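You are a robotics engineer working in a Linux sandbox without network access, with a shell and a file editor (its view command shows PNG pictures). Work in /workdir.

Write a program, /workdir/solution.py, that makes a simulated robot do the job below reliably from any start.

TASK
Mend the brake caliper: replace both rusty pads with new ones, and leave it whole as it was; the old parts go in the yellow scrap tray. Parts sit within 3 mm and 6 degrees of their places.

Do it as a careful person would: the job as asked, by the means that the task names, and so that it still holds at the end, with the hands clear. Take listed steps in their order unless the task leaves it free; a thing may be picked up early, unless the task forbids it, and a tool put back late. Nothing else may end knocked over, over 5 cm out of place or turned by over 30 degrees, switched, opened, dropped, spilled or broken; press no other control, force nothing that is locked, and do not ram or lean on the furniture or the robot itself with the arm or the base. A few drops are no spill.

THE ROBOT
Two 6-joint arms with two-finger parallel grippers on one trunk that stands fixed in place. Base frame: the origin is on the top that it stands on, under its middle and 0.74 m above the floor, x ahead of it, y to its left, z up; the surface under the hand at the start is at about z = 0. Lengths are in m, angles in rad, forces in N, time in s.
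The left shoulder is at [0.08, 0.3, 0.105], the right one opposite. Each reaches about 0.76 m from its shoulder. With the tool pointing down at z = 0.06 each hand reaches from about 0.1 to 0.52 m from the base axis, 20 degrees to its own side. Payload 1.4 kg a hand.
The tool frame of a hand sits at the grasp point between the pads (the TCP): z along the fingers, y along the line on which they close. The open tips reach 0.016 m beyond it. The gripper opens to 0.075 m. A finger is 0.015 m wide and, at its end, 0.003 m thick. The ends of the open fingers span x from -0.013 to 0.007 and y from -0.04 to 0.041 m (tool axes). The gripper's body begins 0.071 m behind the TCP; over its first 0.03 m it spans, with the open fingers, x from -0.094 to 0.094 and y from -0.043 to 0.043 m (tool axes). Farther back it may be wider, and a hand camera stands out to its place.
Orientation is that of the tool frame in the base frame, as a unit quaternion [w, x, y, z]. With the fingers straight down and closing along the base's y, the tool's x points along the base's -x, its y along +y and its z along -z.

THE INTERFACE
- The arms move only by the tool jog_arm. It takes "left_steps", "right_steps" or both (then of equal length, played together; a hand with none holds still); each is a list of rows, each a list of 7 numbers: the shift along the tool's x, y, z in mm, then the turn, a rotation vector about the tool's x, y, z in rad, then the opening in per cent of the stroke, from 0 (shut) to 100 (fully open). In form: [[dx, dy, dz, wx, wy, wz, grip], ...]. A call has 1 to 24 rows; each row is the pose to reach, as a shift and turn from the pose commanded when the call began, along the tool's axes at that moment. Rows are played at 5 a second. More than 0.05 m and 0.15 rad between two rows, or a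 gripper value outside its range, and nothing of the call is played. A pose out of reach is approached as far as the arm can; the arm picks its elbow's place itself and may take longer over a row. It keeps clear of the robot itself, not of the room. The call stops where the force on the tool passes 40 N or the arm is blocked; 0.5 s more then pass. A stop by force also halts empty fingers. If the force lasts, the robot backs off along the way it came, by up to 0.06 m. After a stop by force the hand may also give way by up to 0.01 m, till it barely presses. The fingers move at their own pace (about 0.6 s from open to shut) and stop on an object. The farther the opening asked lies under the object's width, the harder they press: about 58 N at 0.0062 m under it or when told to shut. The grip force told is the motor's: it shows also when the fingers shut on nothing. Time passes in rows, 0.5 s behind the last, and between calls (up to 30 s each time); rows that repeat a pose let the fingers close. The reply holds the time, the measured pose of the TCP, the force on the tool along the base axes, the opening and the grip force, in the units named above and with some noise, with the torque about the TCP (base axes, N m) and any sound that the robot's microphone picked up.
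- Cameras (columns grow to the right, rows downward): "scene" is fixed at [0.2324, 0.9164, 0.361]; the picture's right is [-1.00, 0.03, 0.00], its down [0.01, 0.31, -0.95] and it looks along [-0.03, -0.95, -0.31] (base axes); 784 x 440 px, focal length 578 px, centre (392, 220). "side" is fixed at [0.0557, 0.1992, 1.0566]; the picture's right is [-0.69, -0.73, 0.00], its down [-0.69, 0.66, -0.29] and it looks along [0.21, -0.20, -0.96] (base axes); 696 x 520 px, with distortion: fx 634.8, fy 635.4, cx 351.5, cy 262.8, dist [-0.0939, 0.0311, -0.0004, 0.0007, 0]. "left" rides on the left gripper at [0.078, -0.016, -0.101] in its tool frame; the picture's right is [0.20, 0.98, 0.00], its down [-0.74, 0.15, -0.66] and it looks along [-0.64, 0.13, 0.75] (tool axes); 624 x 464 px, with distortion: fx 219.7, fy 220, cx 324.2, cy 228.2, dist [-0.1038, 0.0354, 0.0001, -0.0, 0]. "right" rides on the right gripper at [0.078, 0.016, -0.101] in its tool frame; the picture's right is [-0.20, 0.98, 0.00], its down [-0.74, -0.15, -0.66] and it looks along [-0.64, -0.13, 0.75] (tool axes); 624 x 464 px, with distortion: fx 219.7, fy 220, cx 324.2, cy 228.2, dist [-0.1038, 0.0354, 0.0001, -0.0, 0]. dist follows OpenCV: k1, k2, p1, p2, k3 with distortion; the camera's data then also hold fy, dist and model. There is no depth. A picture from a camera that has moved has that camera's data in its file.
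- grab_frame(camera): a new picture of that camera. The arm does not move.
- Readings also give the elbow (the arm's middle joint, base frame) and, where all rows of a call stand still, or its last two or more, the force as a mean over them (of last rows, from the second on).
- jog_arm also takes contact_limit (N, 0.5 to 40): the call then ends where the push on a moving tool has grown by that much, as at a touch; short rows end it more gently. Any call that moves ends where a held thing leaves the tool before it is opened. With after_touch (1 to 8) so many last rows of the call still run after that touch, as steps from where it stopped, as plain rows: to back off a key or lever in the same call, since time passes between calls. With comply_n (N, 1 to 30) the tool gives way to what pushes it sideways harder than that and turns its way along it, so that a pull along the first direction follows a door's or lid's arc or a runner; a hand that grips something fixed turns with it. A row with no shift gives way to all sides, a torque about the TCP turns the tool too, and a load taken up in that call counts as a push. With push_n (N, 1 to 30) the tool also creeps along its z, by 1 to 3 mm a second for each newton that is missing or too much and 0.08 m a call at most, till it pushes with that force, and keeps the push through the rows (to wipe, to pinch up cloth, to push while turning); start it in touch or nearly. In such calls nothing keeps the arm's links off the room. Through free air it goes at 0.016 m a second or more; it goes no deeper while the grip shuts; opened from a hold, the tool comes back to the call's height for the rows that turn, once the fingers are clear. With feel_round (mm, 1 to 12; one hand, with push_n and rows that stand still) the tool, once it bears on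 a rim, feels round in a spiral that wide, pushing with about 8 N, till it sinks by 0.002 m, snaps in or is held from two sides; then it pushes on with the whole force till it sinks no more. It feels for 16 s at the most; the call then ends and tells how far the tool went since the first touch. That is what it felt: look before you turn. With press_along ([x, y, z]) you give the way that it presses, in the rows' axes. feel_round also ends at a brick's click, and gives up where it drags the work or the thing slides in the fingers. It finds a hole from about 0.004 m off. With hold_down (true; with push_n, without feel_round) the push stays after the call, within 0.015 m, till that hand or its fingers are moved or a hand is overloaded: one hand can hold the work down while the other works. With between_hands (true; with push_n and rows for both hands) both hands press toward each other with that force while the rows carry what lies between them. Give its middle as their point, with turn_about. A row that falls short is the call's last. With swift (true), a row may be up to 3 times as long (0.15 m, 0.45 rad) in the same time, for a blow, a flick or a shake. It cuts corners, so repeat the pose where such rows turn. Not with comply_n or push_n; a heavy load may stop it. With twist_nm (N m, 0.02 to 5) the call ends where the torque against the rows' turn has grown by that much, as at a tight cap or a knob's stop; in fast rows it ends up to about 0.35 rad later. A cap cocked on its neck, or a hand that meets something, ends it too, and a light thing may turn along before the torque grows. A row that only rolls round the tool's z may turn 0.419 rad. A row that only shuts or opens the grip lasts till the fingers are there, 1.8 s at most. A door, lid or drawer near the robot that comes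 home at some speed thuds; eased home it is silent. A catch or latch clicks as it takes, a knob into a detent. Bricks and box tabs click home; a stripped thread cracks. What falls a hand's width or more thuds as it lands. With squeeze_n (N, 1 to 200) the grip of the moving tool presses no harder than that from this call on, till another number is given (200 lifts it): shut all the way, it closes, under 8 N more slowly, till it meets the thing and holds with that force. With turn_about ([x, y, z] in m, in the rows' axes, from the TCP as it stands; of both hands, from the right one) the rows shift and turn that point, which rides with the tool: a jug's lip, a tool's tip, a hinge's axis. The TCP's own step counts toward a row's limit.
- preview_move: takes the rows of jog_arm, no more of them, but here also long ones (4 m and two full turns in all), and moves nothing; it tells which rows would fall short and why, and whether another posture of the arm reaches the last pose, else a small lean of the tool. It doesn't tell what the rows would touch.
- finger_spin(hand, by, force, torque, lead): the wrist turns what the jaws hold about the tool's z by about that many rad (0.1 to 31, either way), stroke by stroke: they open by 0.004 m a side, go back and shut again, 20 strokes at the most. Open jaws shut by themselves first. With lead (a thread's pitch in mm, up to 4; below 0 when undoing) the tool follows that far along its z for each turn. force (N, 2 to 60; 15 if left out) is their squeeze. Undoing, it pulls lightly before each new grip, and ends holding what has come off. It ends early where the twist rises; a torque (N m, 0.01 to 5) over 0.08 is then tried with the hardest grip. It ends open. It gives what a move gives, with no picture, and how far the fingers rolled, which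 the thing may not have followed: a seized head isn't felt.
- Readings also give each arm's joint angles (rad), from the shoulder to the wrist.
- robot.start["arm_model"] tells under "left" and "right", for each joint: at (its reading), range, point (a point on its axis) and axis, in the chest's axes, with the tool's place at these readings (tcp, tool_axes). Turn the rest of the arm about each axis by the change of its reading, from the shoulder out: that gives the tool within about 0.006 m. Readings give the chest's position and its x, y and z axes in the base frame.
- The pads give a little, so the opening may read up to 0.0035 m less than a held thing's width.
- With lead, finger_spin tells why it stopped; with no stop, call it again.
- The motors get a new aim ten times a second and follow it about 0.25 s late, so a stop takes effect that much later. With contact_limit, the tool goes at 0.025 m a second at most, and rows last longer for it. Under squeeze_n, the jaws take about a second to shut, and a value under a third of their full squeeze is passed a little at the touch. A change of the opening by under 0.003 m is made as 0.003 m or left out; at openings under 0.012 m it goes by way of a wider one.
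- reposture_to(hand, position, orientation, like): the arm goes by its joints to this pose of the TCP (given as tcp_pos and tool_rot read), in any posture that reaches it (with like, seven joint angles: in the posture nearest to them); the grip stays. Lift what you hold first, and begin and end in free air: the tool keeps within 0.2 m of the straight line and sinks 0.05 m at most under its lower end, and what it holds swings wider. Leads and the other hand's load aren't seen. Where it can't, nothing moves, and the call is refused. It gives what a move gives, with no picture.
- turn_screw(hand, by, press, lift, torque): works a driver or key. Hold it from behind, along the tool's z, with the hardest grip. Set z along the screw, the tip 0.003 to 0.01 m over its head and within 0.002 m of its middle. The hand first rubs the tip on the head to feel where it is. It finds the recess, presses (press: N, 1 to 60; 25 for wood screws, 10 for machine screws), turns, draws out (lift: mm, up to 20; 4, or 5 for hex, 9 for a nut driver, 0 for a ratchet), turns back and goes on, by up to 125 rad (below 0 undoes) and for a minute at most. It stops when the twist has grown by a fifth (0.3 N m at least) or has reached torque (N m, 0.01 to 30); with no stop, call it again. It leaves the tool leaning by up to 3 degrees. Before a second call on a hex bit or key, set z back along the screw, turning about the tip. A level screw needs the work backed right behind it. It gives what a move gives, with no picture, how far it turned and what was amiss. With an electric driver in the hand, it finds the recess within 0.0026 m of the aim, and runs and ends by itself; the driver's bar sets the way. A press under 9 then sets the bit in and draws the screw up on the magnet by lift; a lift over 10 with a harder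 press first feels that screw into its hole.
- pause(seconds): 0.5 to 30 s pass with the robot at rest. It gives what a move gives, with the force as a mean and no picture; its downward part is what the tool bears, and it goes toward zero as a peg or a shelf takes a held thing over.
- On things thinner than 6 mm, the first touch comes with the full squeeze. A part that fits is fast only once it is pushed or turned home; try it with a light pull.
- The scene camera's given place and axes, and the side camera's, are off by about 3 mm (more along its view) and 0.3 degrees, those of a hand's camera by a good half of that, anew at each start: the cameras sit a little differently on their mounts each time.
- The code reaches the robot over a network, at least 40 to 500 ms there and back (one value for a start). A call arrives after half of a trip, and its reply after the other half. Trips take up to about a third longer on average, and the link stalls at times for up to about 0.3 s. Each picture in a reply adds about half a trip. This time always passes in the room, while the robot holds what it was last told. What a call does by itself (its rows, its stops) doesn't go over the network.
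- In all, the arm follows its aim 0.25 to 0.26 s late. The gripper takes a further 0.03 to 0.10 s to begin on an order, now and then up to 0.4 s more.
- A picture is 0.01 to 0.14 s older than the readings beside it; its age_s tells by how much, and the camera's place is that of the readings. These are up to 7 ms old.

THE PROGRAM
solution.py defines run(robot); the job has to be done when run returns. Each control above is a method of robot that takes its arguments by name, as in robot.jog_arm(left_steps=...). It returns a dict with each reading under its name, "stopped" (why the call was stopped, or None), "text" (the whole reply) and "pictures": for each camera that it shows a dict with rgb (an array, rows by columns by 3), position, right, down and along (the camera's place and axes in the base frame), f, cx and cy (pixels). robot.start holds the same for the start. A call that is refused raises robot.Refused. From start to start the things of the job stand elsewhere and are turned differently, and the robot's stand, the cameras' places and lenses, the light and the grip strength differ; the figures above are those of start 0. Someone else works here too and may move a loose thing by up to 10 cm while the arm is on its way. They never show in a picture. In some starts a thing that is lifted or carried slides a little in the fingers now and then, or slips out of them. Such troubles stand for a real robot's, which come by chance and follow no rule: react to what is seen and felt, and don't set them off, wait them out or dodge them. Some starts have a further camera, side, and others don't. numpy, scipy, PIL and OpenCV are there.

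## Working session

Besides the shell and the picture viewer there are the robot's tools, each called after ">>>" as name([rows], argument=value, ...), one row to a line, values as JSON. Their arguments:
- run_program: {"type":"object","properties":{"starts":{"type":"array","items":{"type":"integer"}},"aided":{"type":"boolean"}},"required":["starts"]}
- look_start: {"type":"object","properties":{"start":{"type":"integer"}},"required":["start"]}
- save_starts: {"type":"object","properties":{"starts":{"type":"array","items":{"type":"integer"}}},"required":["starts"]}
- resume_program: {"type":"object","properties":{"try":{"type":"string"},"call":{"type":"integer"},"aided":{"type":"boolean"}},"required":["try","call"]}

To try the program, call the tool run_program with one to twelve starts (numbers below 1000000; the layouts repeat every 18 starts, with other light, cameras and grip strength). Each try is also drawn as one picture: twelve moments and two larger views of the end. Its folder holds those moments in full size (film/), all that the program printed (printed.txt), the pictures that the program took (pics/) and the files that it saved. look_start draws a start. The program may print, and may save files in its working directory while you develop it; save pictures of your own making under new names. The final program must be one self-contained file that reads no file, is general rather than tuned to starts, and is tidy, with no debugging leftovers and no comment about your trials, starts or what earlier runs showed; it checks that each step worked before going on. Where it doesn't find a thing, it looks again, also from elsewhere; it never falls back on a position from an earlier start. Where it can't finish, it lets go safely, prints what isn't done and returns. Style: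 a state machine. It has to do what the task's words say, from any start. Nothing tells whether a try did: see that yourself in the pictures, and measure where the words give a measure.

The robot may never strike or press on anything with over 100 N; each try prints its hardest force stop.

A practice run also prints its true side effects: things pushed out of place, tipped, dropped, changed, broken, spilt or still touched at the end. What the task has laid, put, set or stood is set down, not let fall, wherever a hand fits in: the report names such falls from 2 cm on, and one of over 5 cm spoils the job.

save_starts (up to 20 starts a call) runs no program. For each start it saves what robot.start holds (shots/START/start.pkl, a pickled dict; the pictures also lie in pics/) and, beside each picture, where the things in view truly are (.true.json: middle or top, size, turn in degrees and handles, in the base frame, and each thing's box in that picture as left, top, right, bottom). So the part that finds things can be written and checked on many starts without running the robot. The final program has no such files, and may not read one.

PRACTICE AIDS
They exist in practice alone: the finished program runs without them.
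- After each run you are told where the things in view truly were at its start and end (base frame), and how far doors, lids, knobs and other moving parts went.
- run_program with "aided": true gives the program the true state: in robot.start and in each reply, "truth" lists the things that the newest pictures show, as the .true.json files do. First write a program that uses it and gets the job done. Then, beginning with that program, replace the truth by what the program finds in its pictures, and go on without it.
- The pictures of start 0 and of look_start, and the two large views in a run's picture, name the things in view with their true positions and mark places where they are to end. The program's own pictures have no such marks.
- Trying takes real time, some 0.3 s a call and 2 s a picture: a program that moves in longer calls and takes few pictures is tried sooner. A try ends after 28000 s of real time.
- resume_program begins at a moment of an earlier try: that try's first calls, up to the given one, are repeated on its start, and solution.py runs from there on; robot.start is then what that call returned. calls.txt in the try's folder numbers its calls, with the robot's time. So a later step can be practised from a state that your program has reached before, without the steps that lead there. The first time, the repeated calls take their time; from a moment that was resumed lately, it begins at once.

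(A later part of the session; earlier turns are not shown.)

```bash
cd /workdir && cat src/c_vision* | sed -n '110,400p'; 
```

```text
def centred_offset(body, frame, origin):
    """The offset between two poses of a body, taken at its middle."""
    return offset(frame @ at(*body.middle), origin @ at(*body.middle))


def fit(view, body, frame, others, expected, covariance, reaches=(8, 5, 3, 2, 2)):
    """Move a body from frame until its edges lie on the picture's, held near `expected` by the covariance."""
    prior = np.linalg.inv(covariance)
    for reach in reaches:
        edges = visible_edges(view, body, frame, others)
        if edges is None:
            return Fit(frame, 0., 0, np.zeros((6, 6)))
        local, pixels, normals, materials = edges
        way, strength, distinct = find_steps(view, pixels, normals, materials, reach)
        strength = strength * np.where(distinct, 1, .5 if reach <= 3 else 0)
        goals = pixels + way[:, None] * normals
        for step in range(4):
            points, centre = apply(frame, local), apply(frame, body.middle)
            pixels = view.project(points)
            misses = ((goals - pixels) * normals).sum(1)
            slopes = np.stack([((view.project(points + .01 * axis) - pixels) * normals).sum(1) / .01
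                               for axis in np.eye(3)], 1)
            slopes = np.hstack([slopes, np.cross(points - centre, slopes)])
            tolerance = max(.5, .4 * reach / (1 + step))
            weighted = slopes.T * strength / (1 + (misses / tolerance) ** 2) ** 2 / (4 * tolerance) ** 2
            information = weighted @ slopes
            change = np.linalg.solve(information + prior,
                                     weighted @ misses - prior @ centred_offset(body, frame, expected))
            frame = nudged(frame @ at(*body.middle), change) @ at(*-body.middle)
    matched = (np.abs(misses) < 1) & (strength > .2)
    return Fit(frame, matched[distinct].sum() / max(distinct.sum(), 10), matched.sum(), information)


def sharpness(view, body, frame, others, trials):
    """How sharply the picture steps at the body's edges in poses near frame; edges that tell them apart count most."""
    edges = visible_edges(view, body, frame, others)
    if edges is None:
        return np.zeros(len(trials))
    local, pixels, normals, _ = edges
    moved = view.project(local @ trials[:, :3, :3].swapaxes(1, 2) + trials[:, None, :3, 3])
    weights = ((moved - pixels) * normals).sum(2).std(0).clip(max=4) ** 2
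    before, after = (cv2.remap(view.image, np.float32(moved + s * normals), None, cv2.INTER_LINEAR) for s in SIGNS)
    steps = np.linalg.norm(after - before, axis=2)
    return steps / (steps + .1) @ weights / weights.sum()


def template(view, body, frame, others, rim=True, samples=500):
    """Points and materials of the body's surface in sight, and of a rim of its background."""
    corners = view.project(apply(frame, body.corners))
    border = .12 * np.ptp(corners, axis=0)
    low, high = np.maximum(corners.min(0) - border, 0), np.minimum(corners.max(0) + border, view.size - 1)
    if (high - low).min() < 4:
        return None
    pitch = max(1., np.sqrt((high - low).prod() / samples))
    columns, rows = np.meshgrid(np.arange(low[0], high[0], pitch), np.arange(low[1], high[1], pitch))
    rays = view.rays(np.c_[columns.ravel(), rows.ravel()])
    depth, material, face = cast([(body, frame)] + others, rays)
    own = (face >= 0) & (face < OWN_FACES)
    if own.sum() < 15:
        return None
    grown = cv2.dilate(own.reshape(rows.shape).astype(np.uint8), np.ones((5, 5))).ravel() > 0
    around = grown & (face < 0) & rim
    depth[around] = np.median(depth[own])
    keep = own | around
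    return rays[keep] * depth[keep, None], material[keep]


def search(view, body, guesses, shifts, others, rim=True):
    """Each guess with the shift that matches the picture's colours best, as (likeness, pose), best first."""
    found = []
    for guess in guesses:
        pattern = template(view, body, guess, others, rim)
        if pattern is not None:
            scores = view.likeness(pattern[0] + shifts[:, None], pattern[1])
            found.append((scores.max(), at(*shifts[scores.argmax()]) @ guess))
    return sorted(found, key=lambda entry: -entry[0])


class Fall:
    """Finds a part that has fallen and may rest any way round, on the table or on other things.

    Its poses are in the base frame. Each counts by how much better it explains the picture than the known scene does.
    """

    def __init__(self, view, camera, body, others):
        self.view, self.camera, self.body = view, camera, body
        self.points, self.normals, self.materials = body.skin(600)
        self.random = np.random.default_rng(0)
        columns, rows = np.meshgrid(*(np.arange(.5, size, 2) for size in view.size))
        self.depth, behind = (cv2.resize(layer.reshape(rows.shape).astype(np.float32), tuple(view.size), None, 0, 0, 0)
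                              for layer in cast(others, view.rays(np.dstack([columns, rows])))[:2])
        known = np.take_along_axis(view.classes, behind.astype(int)[..., None], 2)
        self.gain = (view.classes - known) / (view.classes + known + .2)
        above = inverse(at(z=9000, roll=180)) @ camera
        x, y = np.mgrid[0:600:2, -500:500:2]
        supports = [(other, above @ frame) for other, frame in others if HAND not in other.materials]
        drops = cast(supports, np.dstack([x, -y, 0 * x + 9000]).reshape(-1, 3) / 9000)[0]
        self.relief = cv2.erode(9000 - drops.clip(max=9000).reshape(x.shape), np.ones((3, 3)))

    def ground(self, points):
        """Height of the known things under these points, less their outermost 2 mm."""
        cells = np.clip((points[..., :2] + (1, 501)) / 2, 0, np.array(self.relief.shape) - 1).astype(int)
        return self.relief[cells[..., 0], cells[..., 1]]

    def in_line(self, spot):
        """The places on the way from a spot on the table to the camera where the part would find support."""
        start = np.array([*spot, self.body.middle[2]])
        sight = self.camera[:3, 3] - start
        line = start + np.arange(5 - start[2], 130 - start[2], 4)[:, None] * sight / sight[2]
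        return line[line[:, 2] < self.ground(line[:, None] + grid(12, 4)).max(1) + self.body.middle[2] + 8, :2]

    def drop(self, frames):
        """Lower the part from these poses until it touches; returns how much of the picture each explains."""
        points = self.points @ frames[:, :3, :3].swapaxes(1, 2) + frames[:, None, :3, 3]
        frames[:, 2, 3] += (self.ground(points) - points[..., 2]).max(1)
        seen = (inverse(self.camera) @ frames).swapaxes(1, 2)
        points = self.points @ seen[:, :3, :3] + seen[:, 3:, :3]
        size = -((self.normals @ seen[:, :3, :3]) * points).sum(2) / (points ** 2).sum(2) ** 1.5
        pixels = self.view.project(points)
        column, row = np.moveaxis(np.clip(pixels + .5, 0, self.view.size - 1).astype(int), -1, 0)
        shown = self.view.shows(pixels, 0) & (size > 0) & (points[..., 2] < self.depth[row, column] + 4)
        return (size * shown * self.gain[row, column, self.materials]).sum(1)

    def shaken(self, frames, shift, turn):
        """The poses, each moved at random about the part's middle."""
        frames = frames @ at(*self.body.middle)
        turns, shifts = self.random.normal(size=(2, len(frames), 3))
        frames[:, :3, :3] = Rotation.from_rotvec(turns * np.radians(turn)).as_matrix() @ frames[:, :3, :3]
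        frames[:, :3, 3] += shifts * shift
        return frames @ at(*-self.body.middle)

    def poses(self, places, rests):
        """Distinct poses near these places that explain some of the picture, best first."""
        frames = self.random.choice([at(yaw=yaw) @ rest for yaw in range(0, 360, 10) for rest in rests], 2500)
        frames[:, :2, 3] += self.random.choice(places, len(frames))
        frames = np.vstack([self.shaken(frames, self.body.radius / 5, turn) for turn in (10, 35)])
        frames = frames[np.argsort(-self.drop(frames))[:64]]
        for scale in np.geomspace(1, .15, 10):
            trials = np.stack([frames] + [self.shaken(frames, 5 * scale, 9 * scale) for _ in range(15)], 1)
            scores = self.drop(trials.reshape(-1, 4, 4)).reshape(len(frames), -1)
            frames = trials[np.arange(len(frames)), scores.argmax(1)]
        found = []
        for score, frame in sorted(zip(scores.max(1), frames), key=lambda entry: -entry[0]):
            if score > 0 and all(angle(frame, other) > 25 or distance(frame, other) > 25 for other in found):
                found.append(frame)
        return found


def grid(span, pitch):
    """Level shifts within a square."""
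    steps = np.arange(-(span // pitch), span // pitch + 1) * pitch
    return np.array([[x, y, 0.] for x in steps for y in steps])
```

```bash
cd /workdir && cat src/d_arm*
```

```text
# ------------------------------------------------------------------------------ arms

STROKE = 75.
CRUISE, CARRY = 135, 175    # heights of the tool on its way when it is empty and when it carries something
JOINT_STIFFNESS = np.array([130, 130, 130, 12.5, 12.5, 12.5]) * 1000  # N mm per rad


class Trouble(Exception):
    """A step did not work."""


def short_row(reply):
    """The last of the rows that the robot's reply names as out of reach, or 0."""
    return max(map(int, re.findall(r'(\d+) \(row ', reply['text'])), default=0)


class Belief:
    """Kalman filter over all that is estimated. Each subject has six numbers and a method to correct them."""

    def __init__(self):
        self.slots, self.covariance = {}, np.zeros((0, 0))

    def loosen(self, subject, keep, spreads):
        """Keep this share of what is known about a subject, and add fresh doubt."""
        if subject not in self.slots:
            self.slots[subject] = slice(len(self.covariance), len(self.covariance) + 6)
            self.covariance = np.pad(self.covariance, (0, 6))
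        slot = self.slots[subject]
        self.covariance[slot] *= np.reshape(keep, (-1, 1))
        self.covariance[:, slot] *= keep
        self.covariance[slot, slot] += np.diag(spreads ** 2)

    def predict(self, dependence):
        """Covariance of a pose that depends on these subjects, and the gain that traces a change back to them."""
        slopes = np.zeros((6, len(self.covariance)))
        for subject, matrix in dependence.items():
            slopes[:, self.slots[subject]] = matrix
        covariance = slopes @ self.covariance @ slopes.T
        return covariance, np.linalg.solve(covariance, slopes @ self.covariance).T

    def correct(self, change):
        for subject, slot in self.slots.items():
            subject.correct(change[slot])

    def sharpen(self, covariance, gain, information):
        self.covariance -= gain @ (covariance - np.linalg.inv(np.linalg.inv(covariance) + information)) @ gain.T
        self.covariance = (self.covariance + self.covariance.T) / 2


class JointOffsets:
    """By how much the joints truly stand off their readings."""

    def __init__(self, belief, degrees):
        self.angles, self.spreads = np.zeros(6), np.radians(degrees)
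        belief.loosen(self, 0, self.spreads)

    def correct(self, change):
        self.angles += change


class Arm:
    """One arm. Its goals and its `pose` are true poses: the joint offsets are allowed for."""

    def __init__(self, robot, side, belief):
        self.robot, self.side, self.belief = robot, side, belief
        model, chest = robot.start['arm_model'][side], np.array(robot.start['chest position'])
        self.used = np.flatnonzero(np.linalg.norm(model['axis'], axis=1) > .5)
        self.rest, self.limits = np.array(model['at'])[self.used], np.array(model['range'])[self.used]
        self.pivots = (np.array(model['point'])[self.used] + chest) * 1000
        self.axes = np.array([model['axis'][k] / np.linalg.norm(model['axis'][k]) for k in self.used])
        self.rest_tool = pose(nearest_rotation(model['tool_axes']), (np.array(model['tcp']) + chest) * 1000)
        self.wrist = apply(inverse(self.rest_tool), self.pivots[5]
                           + self.axes[5] * (self.axes[5] @ (self.pivots[4] - self.pivots[5])))
        self.sign = sign = 1 if side == 'left' else -1
        self.mount = pose(nearest_rotation([[.2025 * sign, .9793, 0], [-.7388, .1525 * sign, -.6564],
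                                            [-.6428, .1332 * sign, .7544]]), (77.7, -16 * sign, -101.4))
        self.away = tool_at((200, 490 * sign, 170), 55 * sign, 20)
        self.lasting, self.play = JointOffsets(belief, [1.5, 1.5, 1.5, 2, 2, 3.5]), JointOffsets(belief, [.3] * 6)
        self.read(robot.start)
        self.command, self.opening, self.trim = self.reading, self.width, np.zeros(6)
        self.joints_at_look, self.tint = self.joints, np.zeros(2)
        self.load = None    # the opening at which it has gripped something

    def read(self, reply):
        w, x, y, z = reply[self.side + '_tool_rot']
        self.reading = pose(Rotation.from_quat([x, y, z, w]).as_matrix(),
                            np.array(reply[self.side + '_tcp_pos']) * 1000)
        self.joints = np.array(reply[self.side + '_joint angles'])[self.used]
        self.width = reply[self.side + '_grip_width'] * 1000
        self.heard = str(reply.get('heard') or '')
        self.reply = reply  #D

    @property
    def offsets(self):
        return self.lasting.angles + self.play.angles

    @property
    def pose(self):
        return self.chain(self.joints + self.offsets)[0] @ inverse(self.chain(self.joints)[0]) @ self.reading

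    @property
    def camera(self):
        return self.pose @ self.mount

    def chain(self, joints):
        """The tool's pose, and each joint's pivot and axis."""
        frame, pivots, axes = np.eye(4), [], []
        for pivot, axis, change in zip(self.pivots, self.axes, joints - self.rest):
            pivots.append(apply(frame, pivot))
            axes.append(frame[:3, :3] @ axis)
            turned = rotation(axis * change)
            frame = frame @ pose(turned, pivot - turned @ pivot)
        return frame @ self.rest_tool, np.array(pivots), np.array(axes)

    def jacobian(self, joints, point):
        _, pivots, axes = self.chain(joints)
        return np.vstack([np.cross(axes, point - pivots).T, axes.T])

    def posture(self, tools):
        """Joint angles, but for a constant, that bring the tool to one or many poses, or as near as it gets."""
        def in_plane(points):
            return np.hypot(*(points - self.pivots[0]).T[:2]) - 1j * points.T[2]

        wrist = tools[..., :3, :3] @ self.wrist + tools[..., :3, 3]
        yaw = np.arctan2(*(wrist - self.pivots[0]).T[1::-1])
        x, y, z = (tools[..., 0, :3] + 1j * tools[..., 1, :3]).T * np.exp(-1j * yaw)
        pitch = np.arctan2(-tools[..., 2, 2], z.real)
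        shoulder, elbow, knuckle = in_plane(self.pivots[1:4])
        upper, fore = abs(elbow - shoulder), abs(knuckle - elbow)
        rest_wrist = in_plane(apply(self.rest_tool, self.wrist))
        rest_pitch = np.angle(in_plane(self.pivots[5]) - rest_wrist)
        span = in_plane(wrist) - (rest_wrist - knuckle) * np.exp(1j * (pitch - rest_pitch)) - shoulder
        cosine = (abs(span) ** 2 - upper ** 2 - fore ** 2) / (2 * upper * fore)
        bend = np.arccos(cosine.clip(-1, .97))
        lift = np.angle(span) - np.arctan2(fore * np.sin(bend), upper + fore * np.cos(bend))
        return np.stack([-self.sign * yaw, lift, bend, pitch - lift - bend,
                         self.sign * np.arcsin(z.imag), -self.sign * np.arctan2(x.imag, y.imag)], -1)

    def solve(self, tools):
        """True joint angles for one or many tool poses."""
        return self.rest + self.posture(tools) - self.posture(self.rest_tool)

    def margin(self, tools):
        """Degrees left at these poses to the nearest joint limit, or to a nearly straight elbow."""
        joints = self.solve(tools) - self.offsets
        gaps = np.minimum(joints - self.limits[:, 0], self.limits[:, 1] - joints).min(-1)
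        return np.degrees(np.minimum(gaps, joints[..., 2] - .8))

    def wrist_motors(self, tools):
        """Middles of the two motors above the hand, which do not roll with the tool."""
        wrist = tools[:, :3, :3] @ self.wrist + tools[:, :3, 3]
        across = np.cross((0, 0, 1), wrist - self.pivots[0])
        outward = np.cross(tools[:, :3, 2], across)
        ways = np.stack([outward, np.cross(outward, across)], 1)
        return wrist[:, None] + 68 * ways / np.linalg.norm(ways, axis=2, keepdims=True)

    def give(self, direction):
        """Millimetres that the tool gives way for each newton along this direction."""
        arms = direction @ self.jacobian(self.joints, self.reading[:3, 3])[:3]
        return (arms ** 2 / JOINT_STIFFNESS).sum()

    def aim(self, goal, force=(0, 0, 0), leeway=.005):
        """The pose to command so that the tool comes to rest at the goal while it presses with this force.

        Where a joint is at its limit, the tool leans but keeps its place.
        """
        low, high = (self.limits + (leeway, -leeway)).T + self.offsets
        asked = goal
        for _ in range(5):
            joints = self.solve(asked).clip(low, high)
            asked = at(*(goal - self.chain(joints)[0])[:3, 3]) @ asked
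        wind_up = np.asarray(force) @ self.jacobian(joints, goal[:3, 3])[:3] / JOINT_STIFFNESS
        return self.chain((joints + wind_up).clip(low, high) - self.offsets)[0]

    def rows(self, targets):
        """The rows for these poses; their turns run on past half a turn without a jump."""
        rows, turn = [], np.zeros(3)
        for step in inverse(self.command) @ np.array(targets):
            short = turn_of(step)
            long = short * (1 - 2 * np.pi / max(np.linalg.norm(short), 1e-9))
            turn = short if np.linalg.norm(short - turn) <= np.linalg.norm(long - turn) else long
            rows.append([*step[:3, 3].tolist(), *turn.tolist(), float(np.clip(self.opening / STROKE * 100, 0, 100))])
        return {self.side + '_steps': rows}

    def send(self, targets, step=30., turn=.12, **options):
        """Command these poses one after the other, along straight lines, as far as the arm can follow."""
        path, last = [], self.command
        for target in targets:
            way = offset(target, last)
            count = int(max(np.linalg.norm(way[:3]) / step, np.linalg.norm(way[3:]) / turn)) + 1
            path += [nudged(last, way * k / count) for k in range(1, count)] + [target]
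            last = target
        for stretch in (path[first:first + 22] for first in range(0, len(path), 22)):
            lead = inverse(self.reading) @ self.command
            reply = self.robot.jog_arm(**self.rows(stretch), **options)
            self.read(reply)
            short = short_row(reply) == len(stretch) or short_row(reply) and not close_to(self.reading, stretch[-1])
            self.command = self.reading if reply['stopped'] else self.reading @ lead if short else stretch[-1]
            if self.load and (self.width < .8 * self.load - 1 or 'left the tool' in str(reply['stopped'])):
                self.load, self.opening = None, self.load + 14
                raise Trouble(f'something slipped out of the {self.side} hand')
            if reply['stopped']:
                raise Trouble(f'the {self.side} hand was stopped: {reply["stopped"]}')
            if short:
                break

    def glide(self, *goals, force=(0, 0, 0)):
        """Go slowly and straight through goals nearby."""
        self.send([nudged(self.aim(goal, force), self.trim) for goal in goals], 12., .06)

    def settle(self, goal, within=.5, tries=3):
        """In free air, work off what the soft joints fall short of the goal."""
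        for _ in range(tries):
            miss = offset(goal, self.pose)
            if np.abs(miss[:3]).max() < within and np.abs(miss[3:]).max() < .01 * within + .002:
                break
            wanted = offset(self.command, self.aim(goal)) + .7 * miss
            self.trim = np.clip(wanted, [-8] * 3 + [-.04] * 3, [8] * 3 + [.04] * 3)
            self.glide(goal)

    def route(self, goal, height):
        """Commands that lead up to a height, across, and down to the goal."""
        start, end = (at(z=max(0, height - frame[2, 3])) @ frame for frame in (self.pose, goal))
        first, last = self.solve(start), self.solve(end)
        count = int(max(distance(start, end) / 28, np.abs(last - first).max() / .1)) + 1
        across = [pose(self.chain(first + (last - first) * k)[0][:3, :3], (start + (end - start) * k)[:3, 3])
                  for k in np.linspace(0, 1, count + 1)]
        down = [at(z=z) @ goal for z in np.linspace(distance(end, goal), 0, int(distance(end, goal) / 30) + 2)[1:]]
        return [self.aim(frame, leeway=.05) for frame in across] + [self.aim(frame) for frame in down]

    def reaches(self, goal, height):
        """Whether a goal is within reach, and the robot's own body leaves the way to it free."""
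        if self.margin(goal) < -2:
            return False
        route = self.route(goal, height)
        reply = self.robot.preview_move(**self.rows(route[:-6:len(route) // 18 + 1] + route[-6:]))
        log('preview', self.side, goal[:3, 3].round(), len(route), reply['text'][:150]) if 'fall short' in reply['text'] else 0  #D
        return short_row(reply) <= 1

    def travel(self, goal, height=CRUISE):
        self.trim = np.zeros(6)
        for scale in (1, 3):
            route = self.route(goal, height)
            self.send(route, 32., .14)
            if close_to(self.reading, route[-1], scale):
                return
            log('RESYNC', self.side, offset(self.reading, route[-1]))  #D
            self.command = self.reading
        raise Trouble(f'the {self.side} hand does not get where it is to go')

    def set_opening(self, opening, **options):
        self.opening = opening
        self.send([self.command] * 3, **options)

    def look(self):
        """A new picture. The joints' play is the less certain the farther they have turned since the last one."""
        keep = .9 * np.exp(-np.abs(self.joints - self.joints_at_look) / .15)
        self.play.angles *= keep
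        self.belief.loosen(self.play, keep, np.sqrt(1 - keep ** 2) * self.play.spreads)
        self.joints_at_look = self.joints
        return View(self.robot.grab_frame(camera=self.side)['pictures'][self.side], self.tint)

    def own_parts(self):
        """The hand as its own camera sees it."""
        tool = inverse(self.mount)
        return [(FINGERS[side], tool @ at(y=side * self.width / 2)) for side in SIGNS] + [(PALM, tool)]

    def calibrate(self, view):
        """Find the camera's tint, and where it sits on the hand from the outline of the open fingers."""
        self.tint += view.tint()
        jaws = Body(sum((placed(finger_parts(side, DARK), at(y=side * self.width / 2)) for side in SIGNS), []), 1.5)
        tool = inverse(self.mount)
        covariance = np.diag(in_radians((4, 4, 4, .1, .1, .1)) ** 2)
        result = fit(view, jaws, tool, [(PALM, tool)], tool, covariance, (8, 6, 4, 3, 2, 2, 2))
        log('calibrate', self.side, result.quality, offset(inverse(result.pose), self.mount)[:3])  #D
        if result.quality > .4:
            self.mount = inverse(result.pose)
        return result.quality > .4
```

```bash
cd /workdir && cat src/e_world*
```

```text
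# ------------------------------------------------------------------------- the bench

# How far a thing may be from where it is expected: x, y, z in mm and turns in degrees, along its own axes.
ON_TABLE = (15, 15, .2, .15, .15, 10)
STANDING = (12, 12, .3, .3, 3, 10)
LYING = (15, 15, 3, 4, 4, 12)
LEANING = (10, 10, 4, 5, 5, 8)
IN_SLOT = (1, 1, .4, .5, 2, 1.5)
ON_PADS = (2, 3, 2, 5, 4, 4)
IN_LUG = (4, .4, .4, .01, 2, 1.5)
IN_FINGERS = (1.5, .4, 2, 1, 4, 1)
SLIDING = (.25, .2, 3, .5, 1, .5)
SWINGING = (4, .5, 6, 2, 10, 2)
DRIFT = (.3, .3, .3, .3, .3, .3)
# The ways in which a held thing may have slid: sideways, down, and swinging by degrees.
SLIDES = np.array(list(itertools.product(range(-3, 4), range(-4, 12), range(-8, 9))))
SLIDE_POSES = np.array([at(x=x, z=z, pitch=swing) for x, z, swing in SLIDES])
EASY = 25
CLEARLY = .12    # by how much a fit has to be better to count against the expected one
# The ways in which each body can rest on the table: its pose, the turns to try, and its slack.
PAD_RESTS = [(np.eye(4), range(0, 360, 15), STANDING), (at(pitch=-90), range(0, 360, 15), LYING),
             (at(z=15, pitch=90), range(0, 360, 15), LYING)]
RESTS = {CALIPER: [(np.eye(4), range(-20, 21, 10), ON_TABLE)], TRAY: [(np.eye(4), range(-90, 90, 10), ON_TABLE)],
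         HOLDER: [(np.eye(4), range(0, 360, 10), ON_TABLE)], OLD_PAD: PAD_RESTS, NEW_PAD: PAD_RESTS,
         SPRING: [(np.eye(4), range(0, 180, 10), ON_TABLE)], PIN: [(at(z=6.5, pitch=3), range(0, 360, 10), LYING)]}
# Balls that outline the hand and one finger, in the tool frame: x, y, z, radius.
PALM_BALLS = np.array([(85, 0, -108, 26), (45, 0, -118, 18), (-44, 0, -120, 36), (-44, 0, -170, 55)]
                      + [(x, y, -92, 22) for x in (-75, -40, -5) for y in (-25, 25)], float)
FINGER_BALLS = np.array([(3, 2, 14, 2), (-4, 2, 14, 2), (3, 2, 5, 3), (-11, 2, 5, 3), (1, 3, -5, 4), (-19, 2, -5, 4),
                         (-1, 5, -20, 7), (-16, 4, -20, 7), (-31, 3, -20, 6), (-4, 9, -42, 11), (-27, 7, -42, 11),
                         (-49, 4, -42, 9), (-5, 12, -62, 13), (-75, 4, -64, 10)], float)
MOTOR_RADIUS = 48
# The robot's own mast and shoulders: x, y and z ranges.
ROBOT_BOXES = np.array([[(-60, 50), (-50, 50), (0, 60)], [(-90, 25), (-25, 25), (0, 600)]]
                       + [[(0, 120), (y - 45, y + 45), (0, 160)] for y in (-300, 300)]
                       + [[(15, 105), (y - 105, y + 105), (0, 6)] for y in (-300, 300)], float)

Guess = namedtuple('Guess', 'place slack parent local pivot', defaults=[np.eye(4)])


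class Thing:
    """A body on the bench. It rides with its parent, which is another thing, an arm or nothing."""

    def __init__(self, belief, name, body, material, place='lost', slack=ON_TABLE, parent=None, local=np.eye(4)):
        self.belief, self.name, self.body, self.material = belief, name, body, material
        self.boxes = np.array([np.c_[corners.min(0), corners.max(0)] for corners, _ in body.parts])
        if body is PIN:    # hands come from above, so the room under a pin is of no use
            self.boxes[:, 2, 0] = -90
        self.place, self.left_at = place, None    # left_at: where it last left a hand
        self.is_now(place, slack, parent, local)

    @property
    def pose(self):
        return self.local if self.parent is None else self.parent.pose @ self.local

    @property
    def known(self):
        return self.place != 'lost' and (not isinstance(self.parent, Thing) or self.parent.known)

    def is_now(self, place, slack, parent, local, pivot=np.eye(4)):
        """Note where the thing has got to, and how far it may be off there about a frame of its own."""
        if self.place == 'held':
            self.left_at = apply(self.pose, self.body.middle)[:2]
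        self.place, self.slack, self.parent, self.local, self.pivot = place, in_radians(slack), parent, local, pivot
        self.doubt()

    def lose(self):
        self.is_now('lost', ON_TABLE, None, self.pose)

    def doubt(self):
        self.belief.loosen(self, 0, self.slack)

    def correct(self, change):
        self.local = self.local @ self.pivot @ nudged(np.eye(4), change) @ inverse(self.pivot)


def centred(body, rest):
    """A resting pose, shifted so that the body's middle is over the origin."""
    return at(*-apply(rest, body.middle)[:2]) @ rest


def box_distance(boxes, points):
    """Distance from each point to the nearest of the boxes."""
    beyond = np.maximum(np.maximum(boxes[:, :, 0] - points[:, None], points[:, None] - boxes[:, :, 1]), 0)
    return np.linalg.norm(beyond, axis=2).min(1)


class Bench:
    """What is known of the things, and the ways of looking at them."""

    def __init__(self, belief):
        self.belief, self.things = belief, []

    def add(self, *description):
        self.things.append(Thing(self.belief, *description))
        return self.things[-1]

    def scene(self, arm, without=()):
        to_camera = inverse(arm.camera)
        return arm.own_parts() + [(thing.body, to_camera @ thing.pose) for thing in self.things
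                                  if thing not in without and thing.known]

    def clearance(self, points, thing):
        """Distance from each point to the robot or to anything known other than this thing."""
        gaps = box_distance(ROBOT_BOXES, points)
        for other in self.things:
            if other is not thing and other.known:
                local = apply(inverse(other.pose), points)
                near = np.linalg.norm(local - other.body.middle, axis=1) < other.body.radius + 70
                gaps[near] = np.minimum(gaps[near], box_distance(other.boxes, local[near]))
        return gaps

    def gaps(self, thing, grip, tools):
        """The least gap round the hand at each of these poses; it counts for more the nearer it is to the tips."""
        def room(centres):
            return np.minimum(self.clearance(centres.reshape(-1, 3), thing).reshape(centres.shape[:2]), centres[..., 2])

        fingers = FINGER_BALLS + (0, grip.opening / 2, 0, 0)
        balls = np.vstack([PALM_BALLS, fingers, fingers * (1, -1, 1, 1)])
        hand = room(np.einsum('nij,bj->nbi', tools[:, :3, :3], balls[:, :3]) + tools[:, None, :3, 3]) - balls[:, 3]
        motors = room(grip.arm.wrist_motors(tools)) - MOTOR_RADIUS
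        return np.hstack([hand * np.maximum(120 / (35 - balls[:, 2]), 1), motors]).min(1)

    def ease(self, thing, grip, frames, wanted=True):
        """How freely a grip takes the thing at each of these poses, up to EASY; below 0 it cannot.

        It is the least of the joints' margins in degrees and of the gaps round the hand in millimetres.
        """
        tools = frames @ grip.pose
        carried = tools.copy()
        carried[:, 2, 3] = CARRY
        margins = [grip.arm.margin(tools), grip.arm.margin(at(z=70) @ tools), grip.arm.margin(carried) + 30]
        ease = np.min(margins, axis=0).clip(max=EASY) * wanted
        ease[ease > 0] = np.minimum(ease[ease > 0], self.gaps(thing, grip, tools[ease > 0]))
        return ease

    def free_spots(self, thing, radius, farthest):
        """Poses on the table, upright or lying as now, that leave a thing this much room, and the room to spare."""
        rests = [centred(thing.body, rest) for k, (rest, _, _) in enumerate(RESTS[thing.body])
                 if k == 0 or rest[2, :3] @ thing.pose[2, :3] > .7]
        pitch = 10 + 5 * len(rests) ** 2
        places = np.array([(x, y, 15.) for x in np.arange(110, farthest, pitch) for y in np.arange(-260, 261, pitch)])
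        room = self.clearance(places, thing) - radius
        turns = np.array([at(yaw=yaw) @ rest for rest in rests for yaw in range(0, 360, 15)])
        spots = np.vstack([pose(place=(x, y, 0)) @ turns for x, y, _ in places[room > 0]])
        return spots, np.repeat(room[room > 0] + 2, len(turns))

    @staticmethod
    def lies_in(thing, tray):
        corners = apply(inverse(tray.pose) @ thing.pose, thing.body.corners)
        return tray.known and (np.abs(corners.mean(0) - tray.body.middle) < (62, 82, 30)).all()

    def outline(self, arm, thing):
        """The shape to look for, with the pads that stand in it if it is the holder, and the rest of the scene."""
        contents = [part for part in self.things if part.parent is thing and part.place == 'holder']
        parts = [piece for part in contents for piece in placed(part.body.parts, part.local)]
        return Body(thing.body.parts + parts, 3) if parts else thing.body, self.scene(arm, [thing] + contents)

    def expectation(self, arm, thing, body):
        """How uncertain a thing's pose is in the camera's frame, and the gain for what is learnt about it."""
        centre, dependence, link = apply(thing.pose, body.middle), {}, thing
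        while isinstance(link, Thing):
            dependence[link], link = levers(link.pose @ link.pivot, centre), link.parent
        if link is not arm:
            dependence[arm.lasting] = dependence[arm.play] = -arm.jacobian(arm.joints + arm.offsets, centre)
        to_camera = np.kron(np.eye(2), arm.camera[:3, :3].T)
        return self.belief.predict({subject: to_camera @ matrix for subject, matrix in dependence.items()})

    def measure(self, arm, view, thing, starts=()):
        """Fit a thing to the view, from where it is expected or from other starts."""
        body, others = self.outline(arm, thing)
        covariance, gain = self.expectation(arm, thing, body)
        expected = inverse(arm.camera) @ thing.pose
        reaches = (10, 7, 5, 3, 2, 2) if thing.parent is None else (6, 4, 3, 2, 2)
        result = max((fit(view, body, start, others, expected, covariance, reaches) for start in starts or [expected]),
                     key=lambda found: found.quality * found.count ** .5)
        self.last = (expected, result, others)  #D
        return result, body, covariance, gain

    def sight(self, arm, view, thing, good=.4, starts=()):
        """Measure a thing and, if the fit is good, learn from it."""
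        self.belief.loosen(thing, 1, np.minimum(thing.slack / 4, in_radians(DRIFT)))
        result, body, covariance, gain = self.measure(arm, view, thing, starts)
        note(self, arm, view, thing, *self.last, good)  #D
        if result.quality < good:
            return False
        for _ in range(3):
            self.belief.correct(gain @ centred_offset(body, result.pose, inverse(arm.camera) @ thing.pose))
        self.belief.sharpen(covariance, gain, result.information / 2)
        return True

    def note_slide(self, arm, view, thing):
        """Shift a held thing to where its edges show clearly sharper than where it is expected."""
        to_camera, slid = inverse(arm.camera) @ thing.pose, thing.pivot @ SLIDE_POSES @ inverse(thing.pivot)
        scores = sharpness(view, thing.body, to_camera, self.scene(arm, [thing]), to_camera @ slid)
        best = (scores - .002 * np.linalg.norm(SLIDES * (3, 1, 1), axis=1)).argmax()
        if scores[best] > 1.1 * scores[np.abs(SLIDES).max(1) <= 1].max():
            log('SLID', SLIDES[best], scores[best] / scores[np.abs(SLIDES).max(1) <= 1].max())  #D
            thing.local = thing.local @ slid[best]
            self.belief.loosen(thing, 1, thing.slack / 2)

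    def follow(self, arm, view, thing):
        """Sight a held thing, which may have slid a little between the fingers, or else have swung far."""
        if thing.body is not PIN:
            self.note_slide(arm, view, thing)
        self.belief.loosen(thing, 1, in_radians(SLIDING))
        quality = self.measure(arm, view, thing)[0].quality
        if quality < .65:
            covariance, pivot = self.belief.covariance.copy(), inverse(arm.camera) @ thing.pose @ thing.pivot
            starts = [pivot @ at(z=z, pitch=swing) @ inverse(thing.pivot) for swing in (0, -14, 14) for z in (0, 4, 8)]
            self.belief.loosen(thing, 1, in_radians(SWINGING))
            if self.sight(arm, view, thing, max(.4, quality + CLEARLY), starts):
                return True
            self.belief.covariance = covariance
        return self.sight(arm, view, thing, .3)

    def track(self, arm, view, thing, good=.45):
        """Sight a thing; if it fits only so-so where it is expected, search its neighbourhood for a better fit."""
        quality = self.measure(arm, view, thing)[0].quality
        if quality < good + .2:
            covariance = self.belief.covariance.copy()
            self.belief.loosen(arm.play, 1, arm.play.spreads)
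            if thing.body is not CALIPER:
                thing.doubt()
            if self.sight(arm, view, thing, max(good, quality + CLEARLY), self.neighbours(arm, view, thing)):
                return True
            self.belief.covariance = covariance
        return self.sight(arm, view, thing, good)

    def take_bearings(self, arm, view, landmarks):
        """Track those of the big things that are near and well in sight."""
        for thing in sorted(landmarks, key=lambda landmark: distance(landmark.pose, arm.pose)):
            edges = visible_edges(view, thing.body, inverse(arm.camera) @ thing.pose, self.scene(arm, [thing]))
            if thing.known and distance(thing.pose, arm.pose) < 330 and edges and len(edges[0]) > 200:
                self.track(arm, view, thing, .55)

    def neighbours(self, arm, view, thing):
        """The expected pose of a thing in the view, and those near it that match the colours best."""
        body, others = self.outline(arm, thing)
        span = np.clip(2.5 * np.sqrt(np.linalg.eigvalsh(self.expectation(arm, thing, body)[0][:3, :3])[-1]), 20, 70)
        to_camera, centre = inverse(arm.camera), at(*apply(thing.pose, body.middle))
        guesses = [to_camera @ centre @ at(z=z * span, yaw=yaw) @ inverse(centre) @ thing.pose
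                   for yaw in (-7, 0, 7) for z in (-.25, 0, .25)]
        found = search(view, body, guesses, grid(span, span / 10) @ to_camera[:3, :3].T, others)
        return [to_camera @ thing.pose] + [start for _, start in found[:4]]

    def hot_spots(self, arm, view, thing, near, count):
        """Places on the table, rather near than far, where the view shows most of a thing's colour."""
        pitch, size = 4, thing.body.radius
        x, y = np.meshgrid(np.arange(60, 540, pitch), np.arange(-480, 540, pitch))
        points = apply(inverse(arm.camera), np.c_[x.ravel(), y.ravel(), np.full(x.size, thing.body.middle[2])])
        pixels = view.project(points)
        heat = np.zeros(len(points), np.float32)
        seen = np.flatnonzero(view.shows(pixels) & (points[:, 2] > 30))
        heat[seen] = view.classes[pixels[seen, 1].astype(int), pixels[seen, 0].astype(int), thing.material]
        hot = np.flatnonzero(heat > .3)
        hidden = cast(self.scene(arm, [thing]), points[hot] / points[hot, 2:])[1]
        heat[hot[(hidden == thing.material) | (hidden == HAND)]] = 0
        heat = cv2.GaussianBlur(np.where(heat > .3, heat, 0).reshape(x.shape), (0, 0), size / pitch / 4)
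        heat = np.where(heat > .1, heat, 0) / (1 + (np.hypot(x - near[0], y - near[1]) / 200) ** 2)
        spots = []
        while len(spots) < count and heat.max() > 0:
            best = heat.argmax()
            spots.append((x.flat[best], y.flat[best]))
            heat[np.hypot(x - x.flat[best], y - y.flat[best]) < .8 * size] = 0
        return spots

    def discover(self, arm, view, thing, near):
        """Guesses at where a thing rests on the table or leans on something, from the colours in the view."""
        to_camera, (whole, others) = inverse(arm.camera), self.outline(arm, thing)
        reach = min(.8 * thing.body.radius, 60)
        shifts = grid(reach, reach / 10) @ to_camera[:3, :3].T
        spots, found = self.hot_spots(arm, view, thing, near, 4), []
        for (x, y), (rest, yaws, slack) in itertools.product(spots, RESTS[thing.body]):
            rest = centred(thing.body, rest)
            guesses = [to_camera @ at(x, y, yaw=yaw) @ rest for yaw in yaws]
            found += [(score, Guess('table', slack, None, arm.camera @ frame, inverse(rest)))
                      for score, frame in search(view, whole, guesses, shifts, others)[:2]]
        found = [(score, guess) for score, guess in sorted(found, key=lambda entry: -entry[0])
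                 if self.clearance(apply(guess.local, [thing.body.middle]) + (0, 0, 5), thing)[0] > 3]
        log('discover', thing.name, [(round(float(s), 2), g[3][:3, 3].round(), round(yaw_of(g[3] @ g[4]))) for s, g in found[:3]])  #D
        guesses = [guess for score, guess in found[:5] if score > .45]
        if thing.body in (OLD_PAD, NEW_PAD, SPRING):
            fall = Fall(view, arm.camera, whole, others)
            rests = [centred(whole, rest) for rest, _, _ in RESTS[whole]]
            guesses += [Guess('fallen', LEANING, None, frame, inverse(frame) @ at(*apply(frame, whole.middle)))
                        for places in [[near]] + [fall.in_line(spot) for spot in spots[:2]]
                        for frame in fall.poses(places, rests)[:6]]
        return guesses

    def identify(self, arm, view, thing, guesses):
        """Take up the guess whose edges and colours fit the view best, if they fit well; firm rests count more."""
        merits = []
        for guess in guesses:
            thing.is_now(*guess)
            result, body, _, _ = self.measure(arm, view, thing)
            pattern = template(view, body, result.pose, self.outline(arm, thing)[1], rim=False)
            colours = view.likeness(*pattern) if pattern else 0
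            firm = thing.slack[2] < 3
            edges = result.quality * min(result.count / (90 if firm else 140), 1) * thing.known
            log(f'   guess {guess[0]} {guess[1] is LEANING} q{result.quality:.2f} n{result.count} l{colours:.2f}', apply(arm.camera @ result.pose, body.middle).round(), (arm.camera @ result.pose)[2, :3])  #D
            merits.append((edges > .55 and colours > .4) * edges * colours ** .5 * (1 if firm else .9))
        if max(merits, default=0) > 0:
            thing.is_now(*guesses[np.argmax(merits)])
            if self.sight(arm, view, thing):
                return True
        thing.lose()
        return False

    def is_bare(self, arm, view, centre, radius):
        """Whether the table shows empty round a point, as far as it is in sight."""
        shifts = grid(radius, 4)
        points = apply(inverse(arm.camera), shifts[np.linalg.norm(shifts, axis=1) <= radius] + [*centre[:2], 0])
        free = points[view.shows(view.project(points)) & (cast(self.scene(arm), points / points[:, 2:])[2] < 0)]
        log('bare', len(free) / len(points), view.likeness(free, np.full(len(free), TABLE)) if len(free) else 0)  #D
        return len(free) > .15 * len(points) and view.likeness(free, np.full(len(free), TABLE)) > .7
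```

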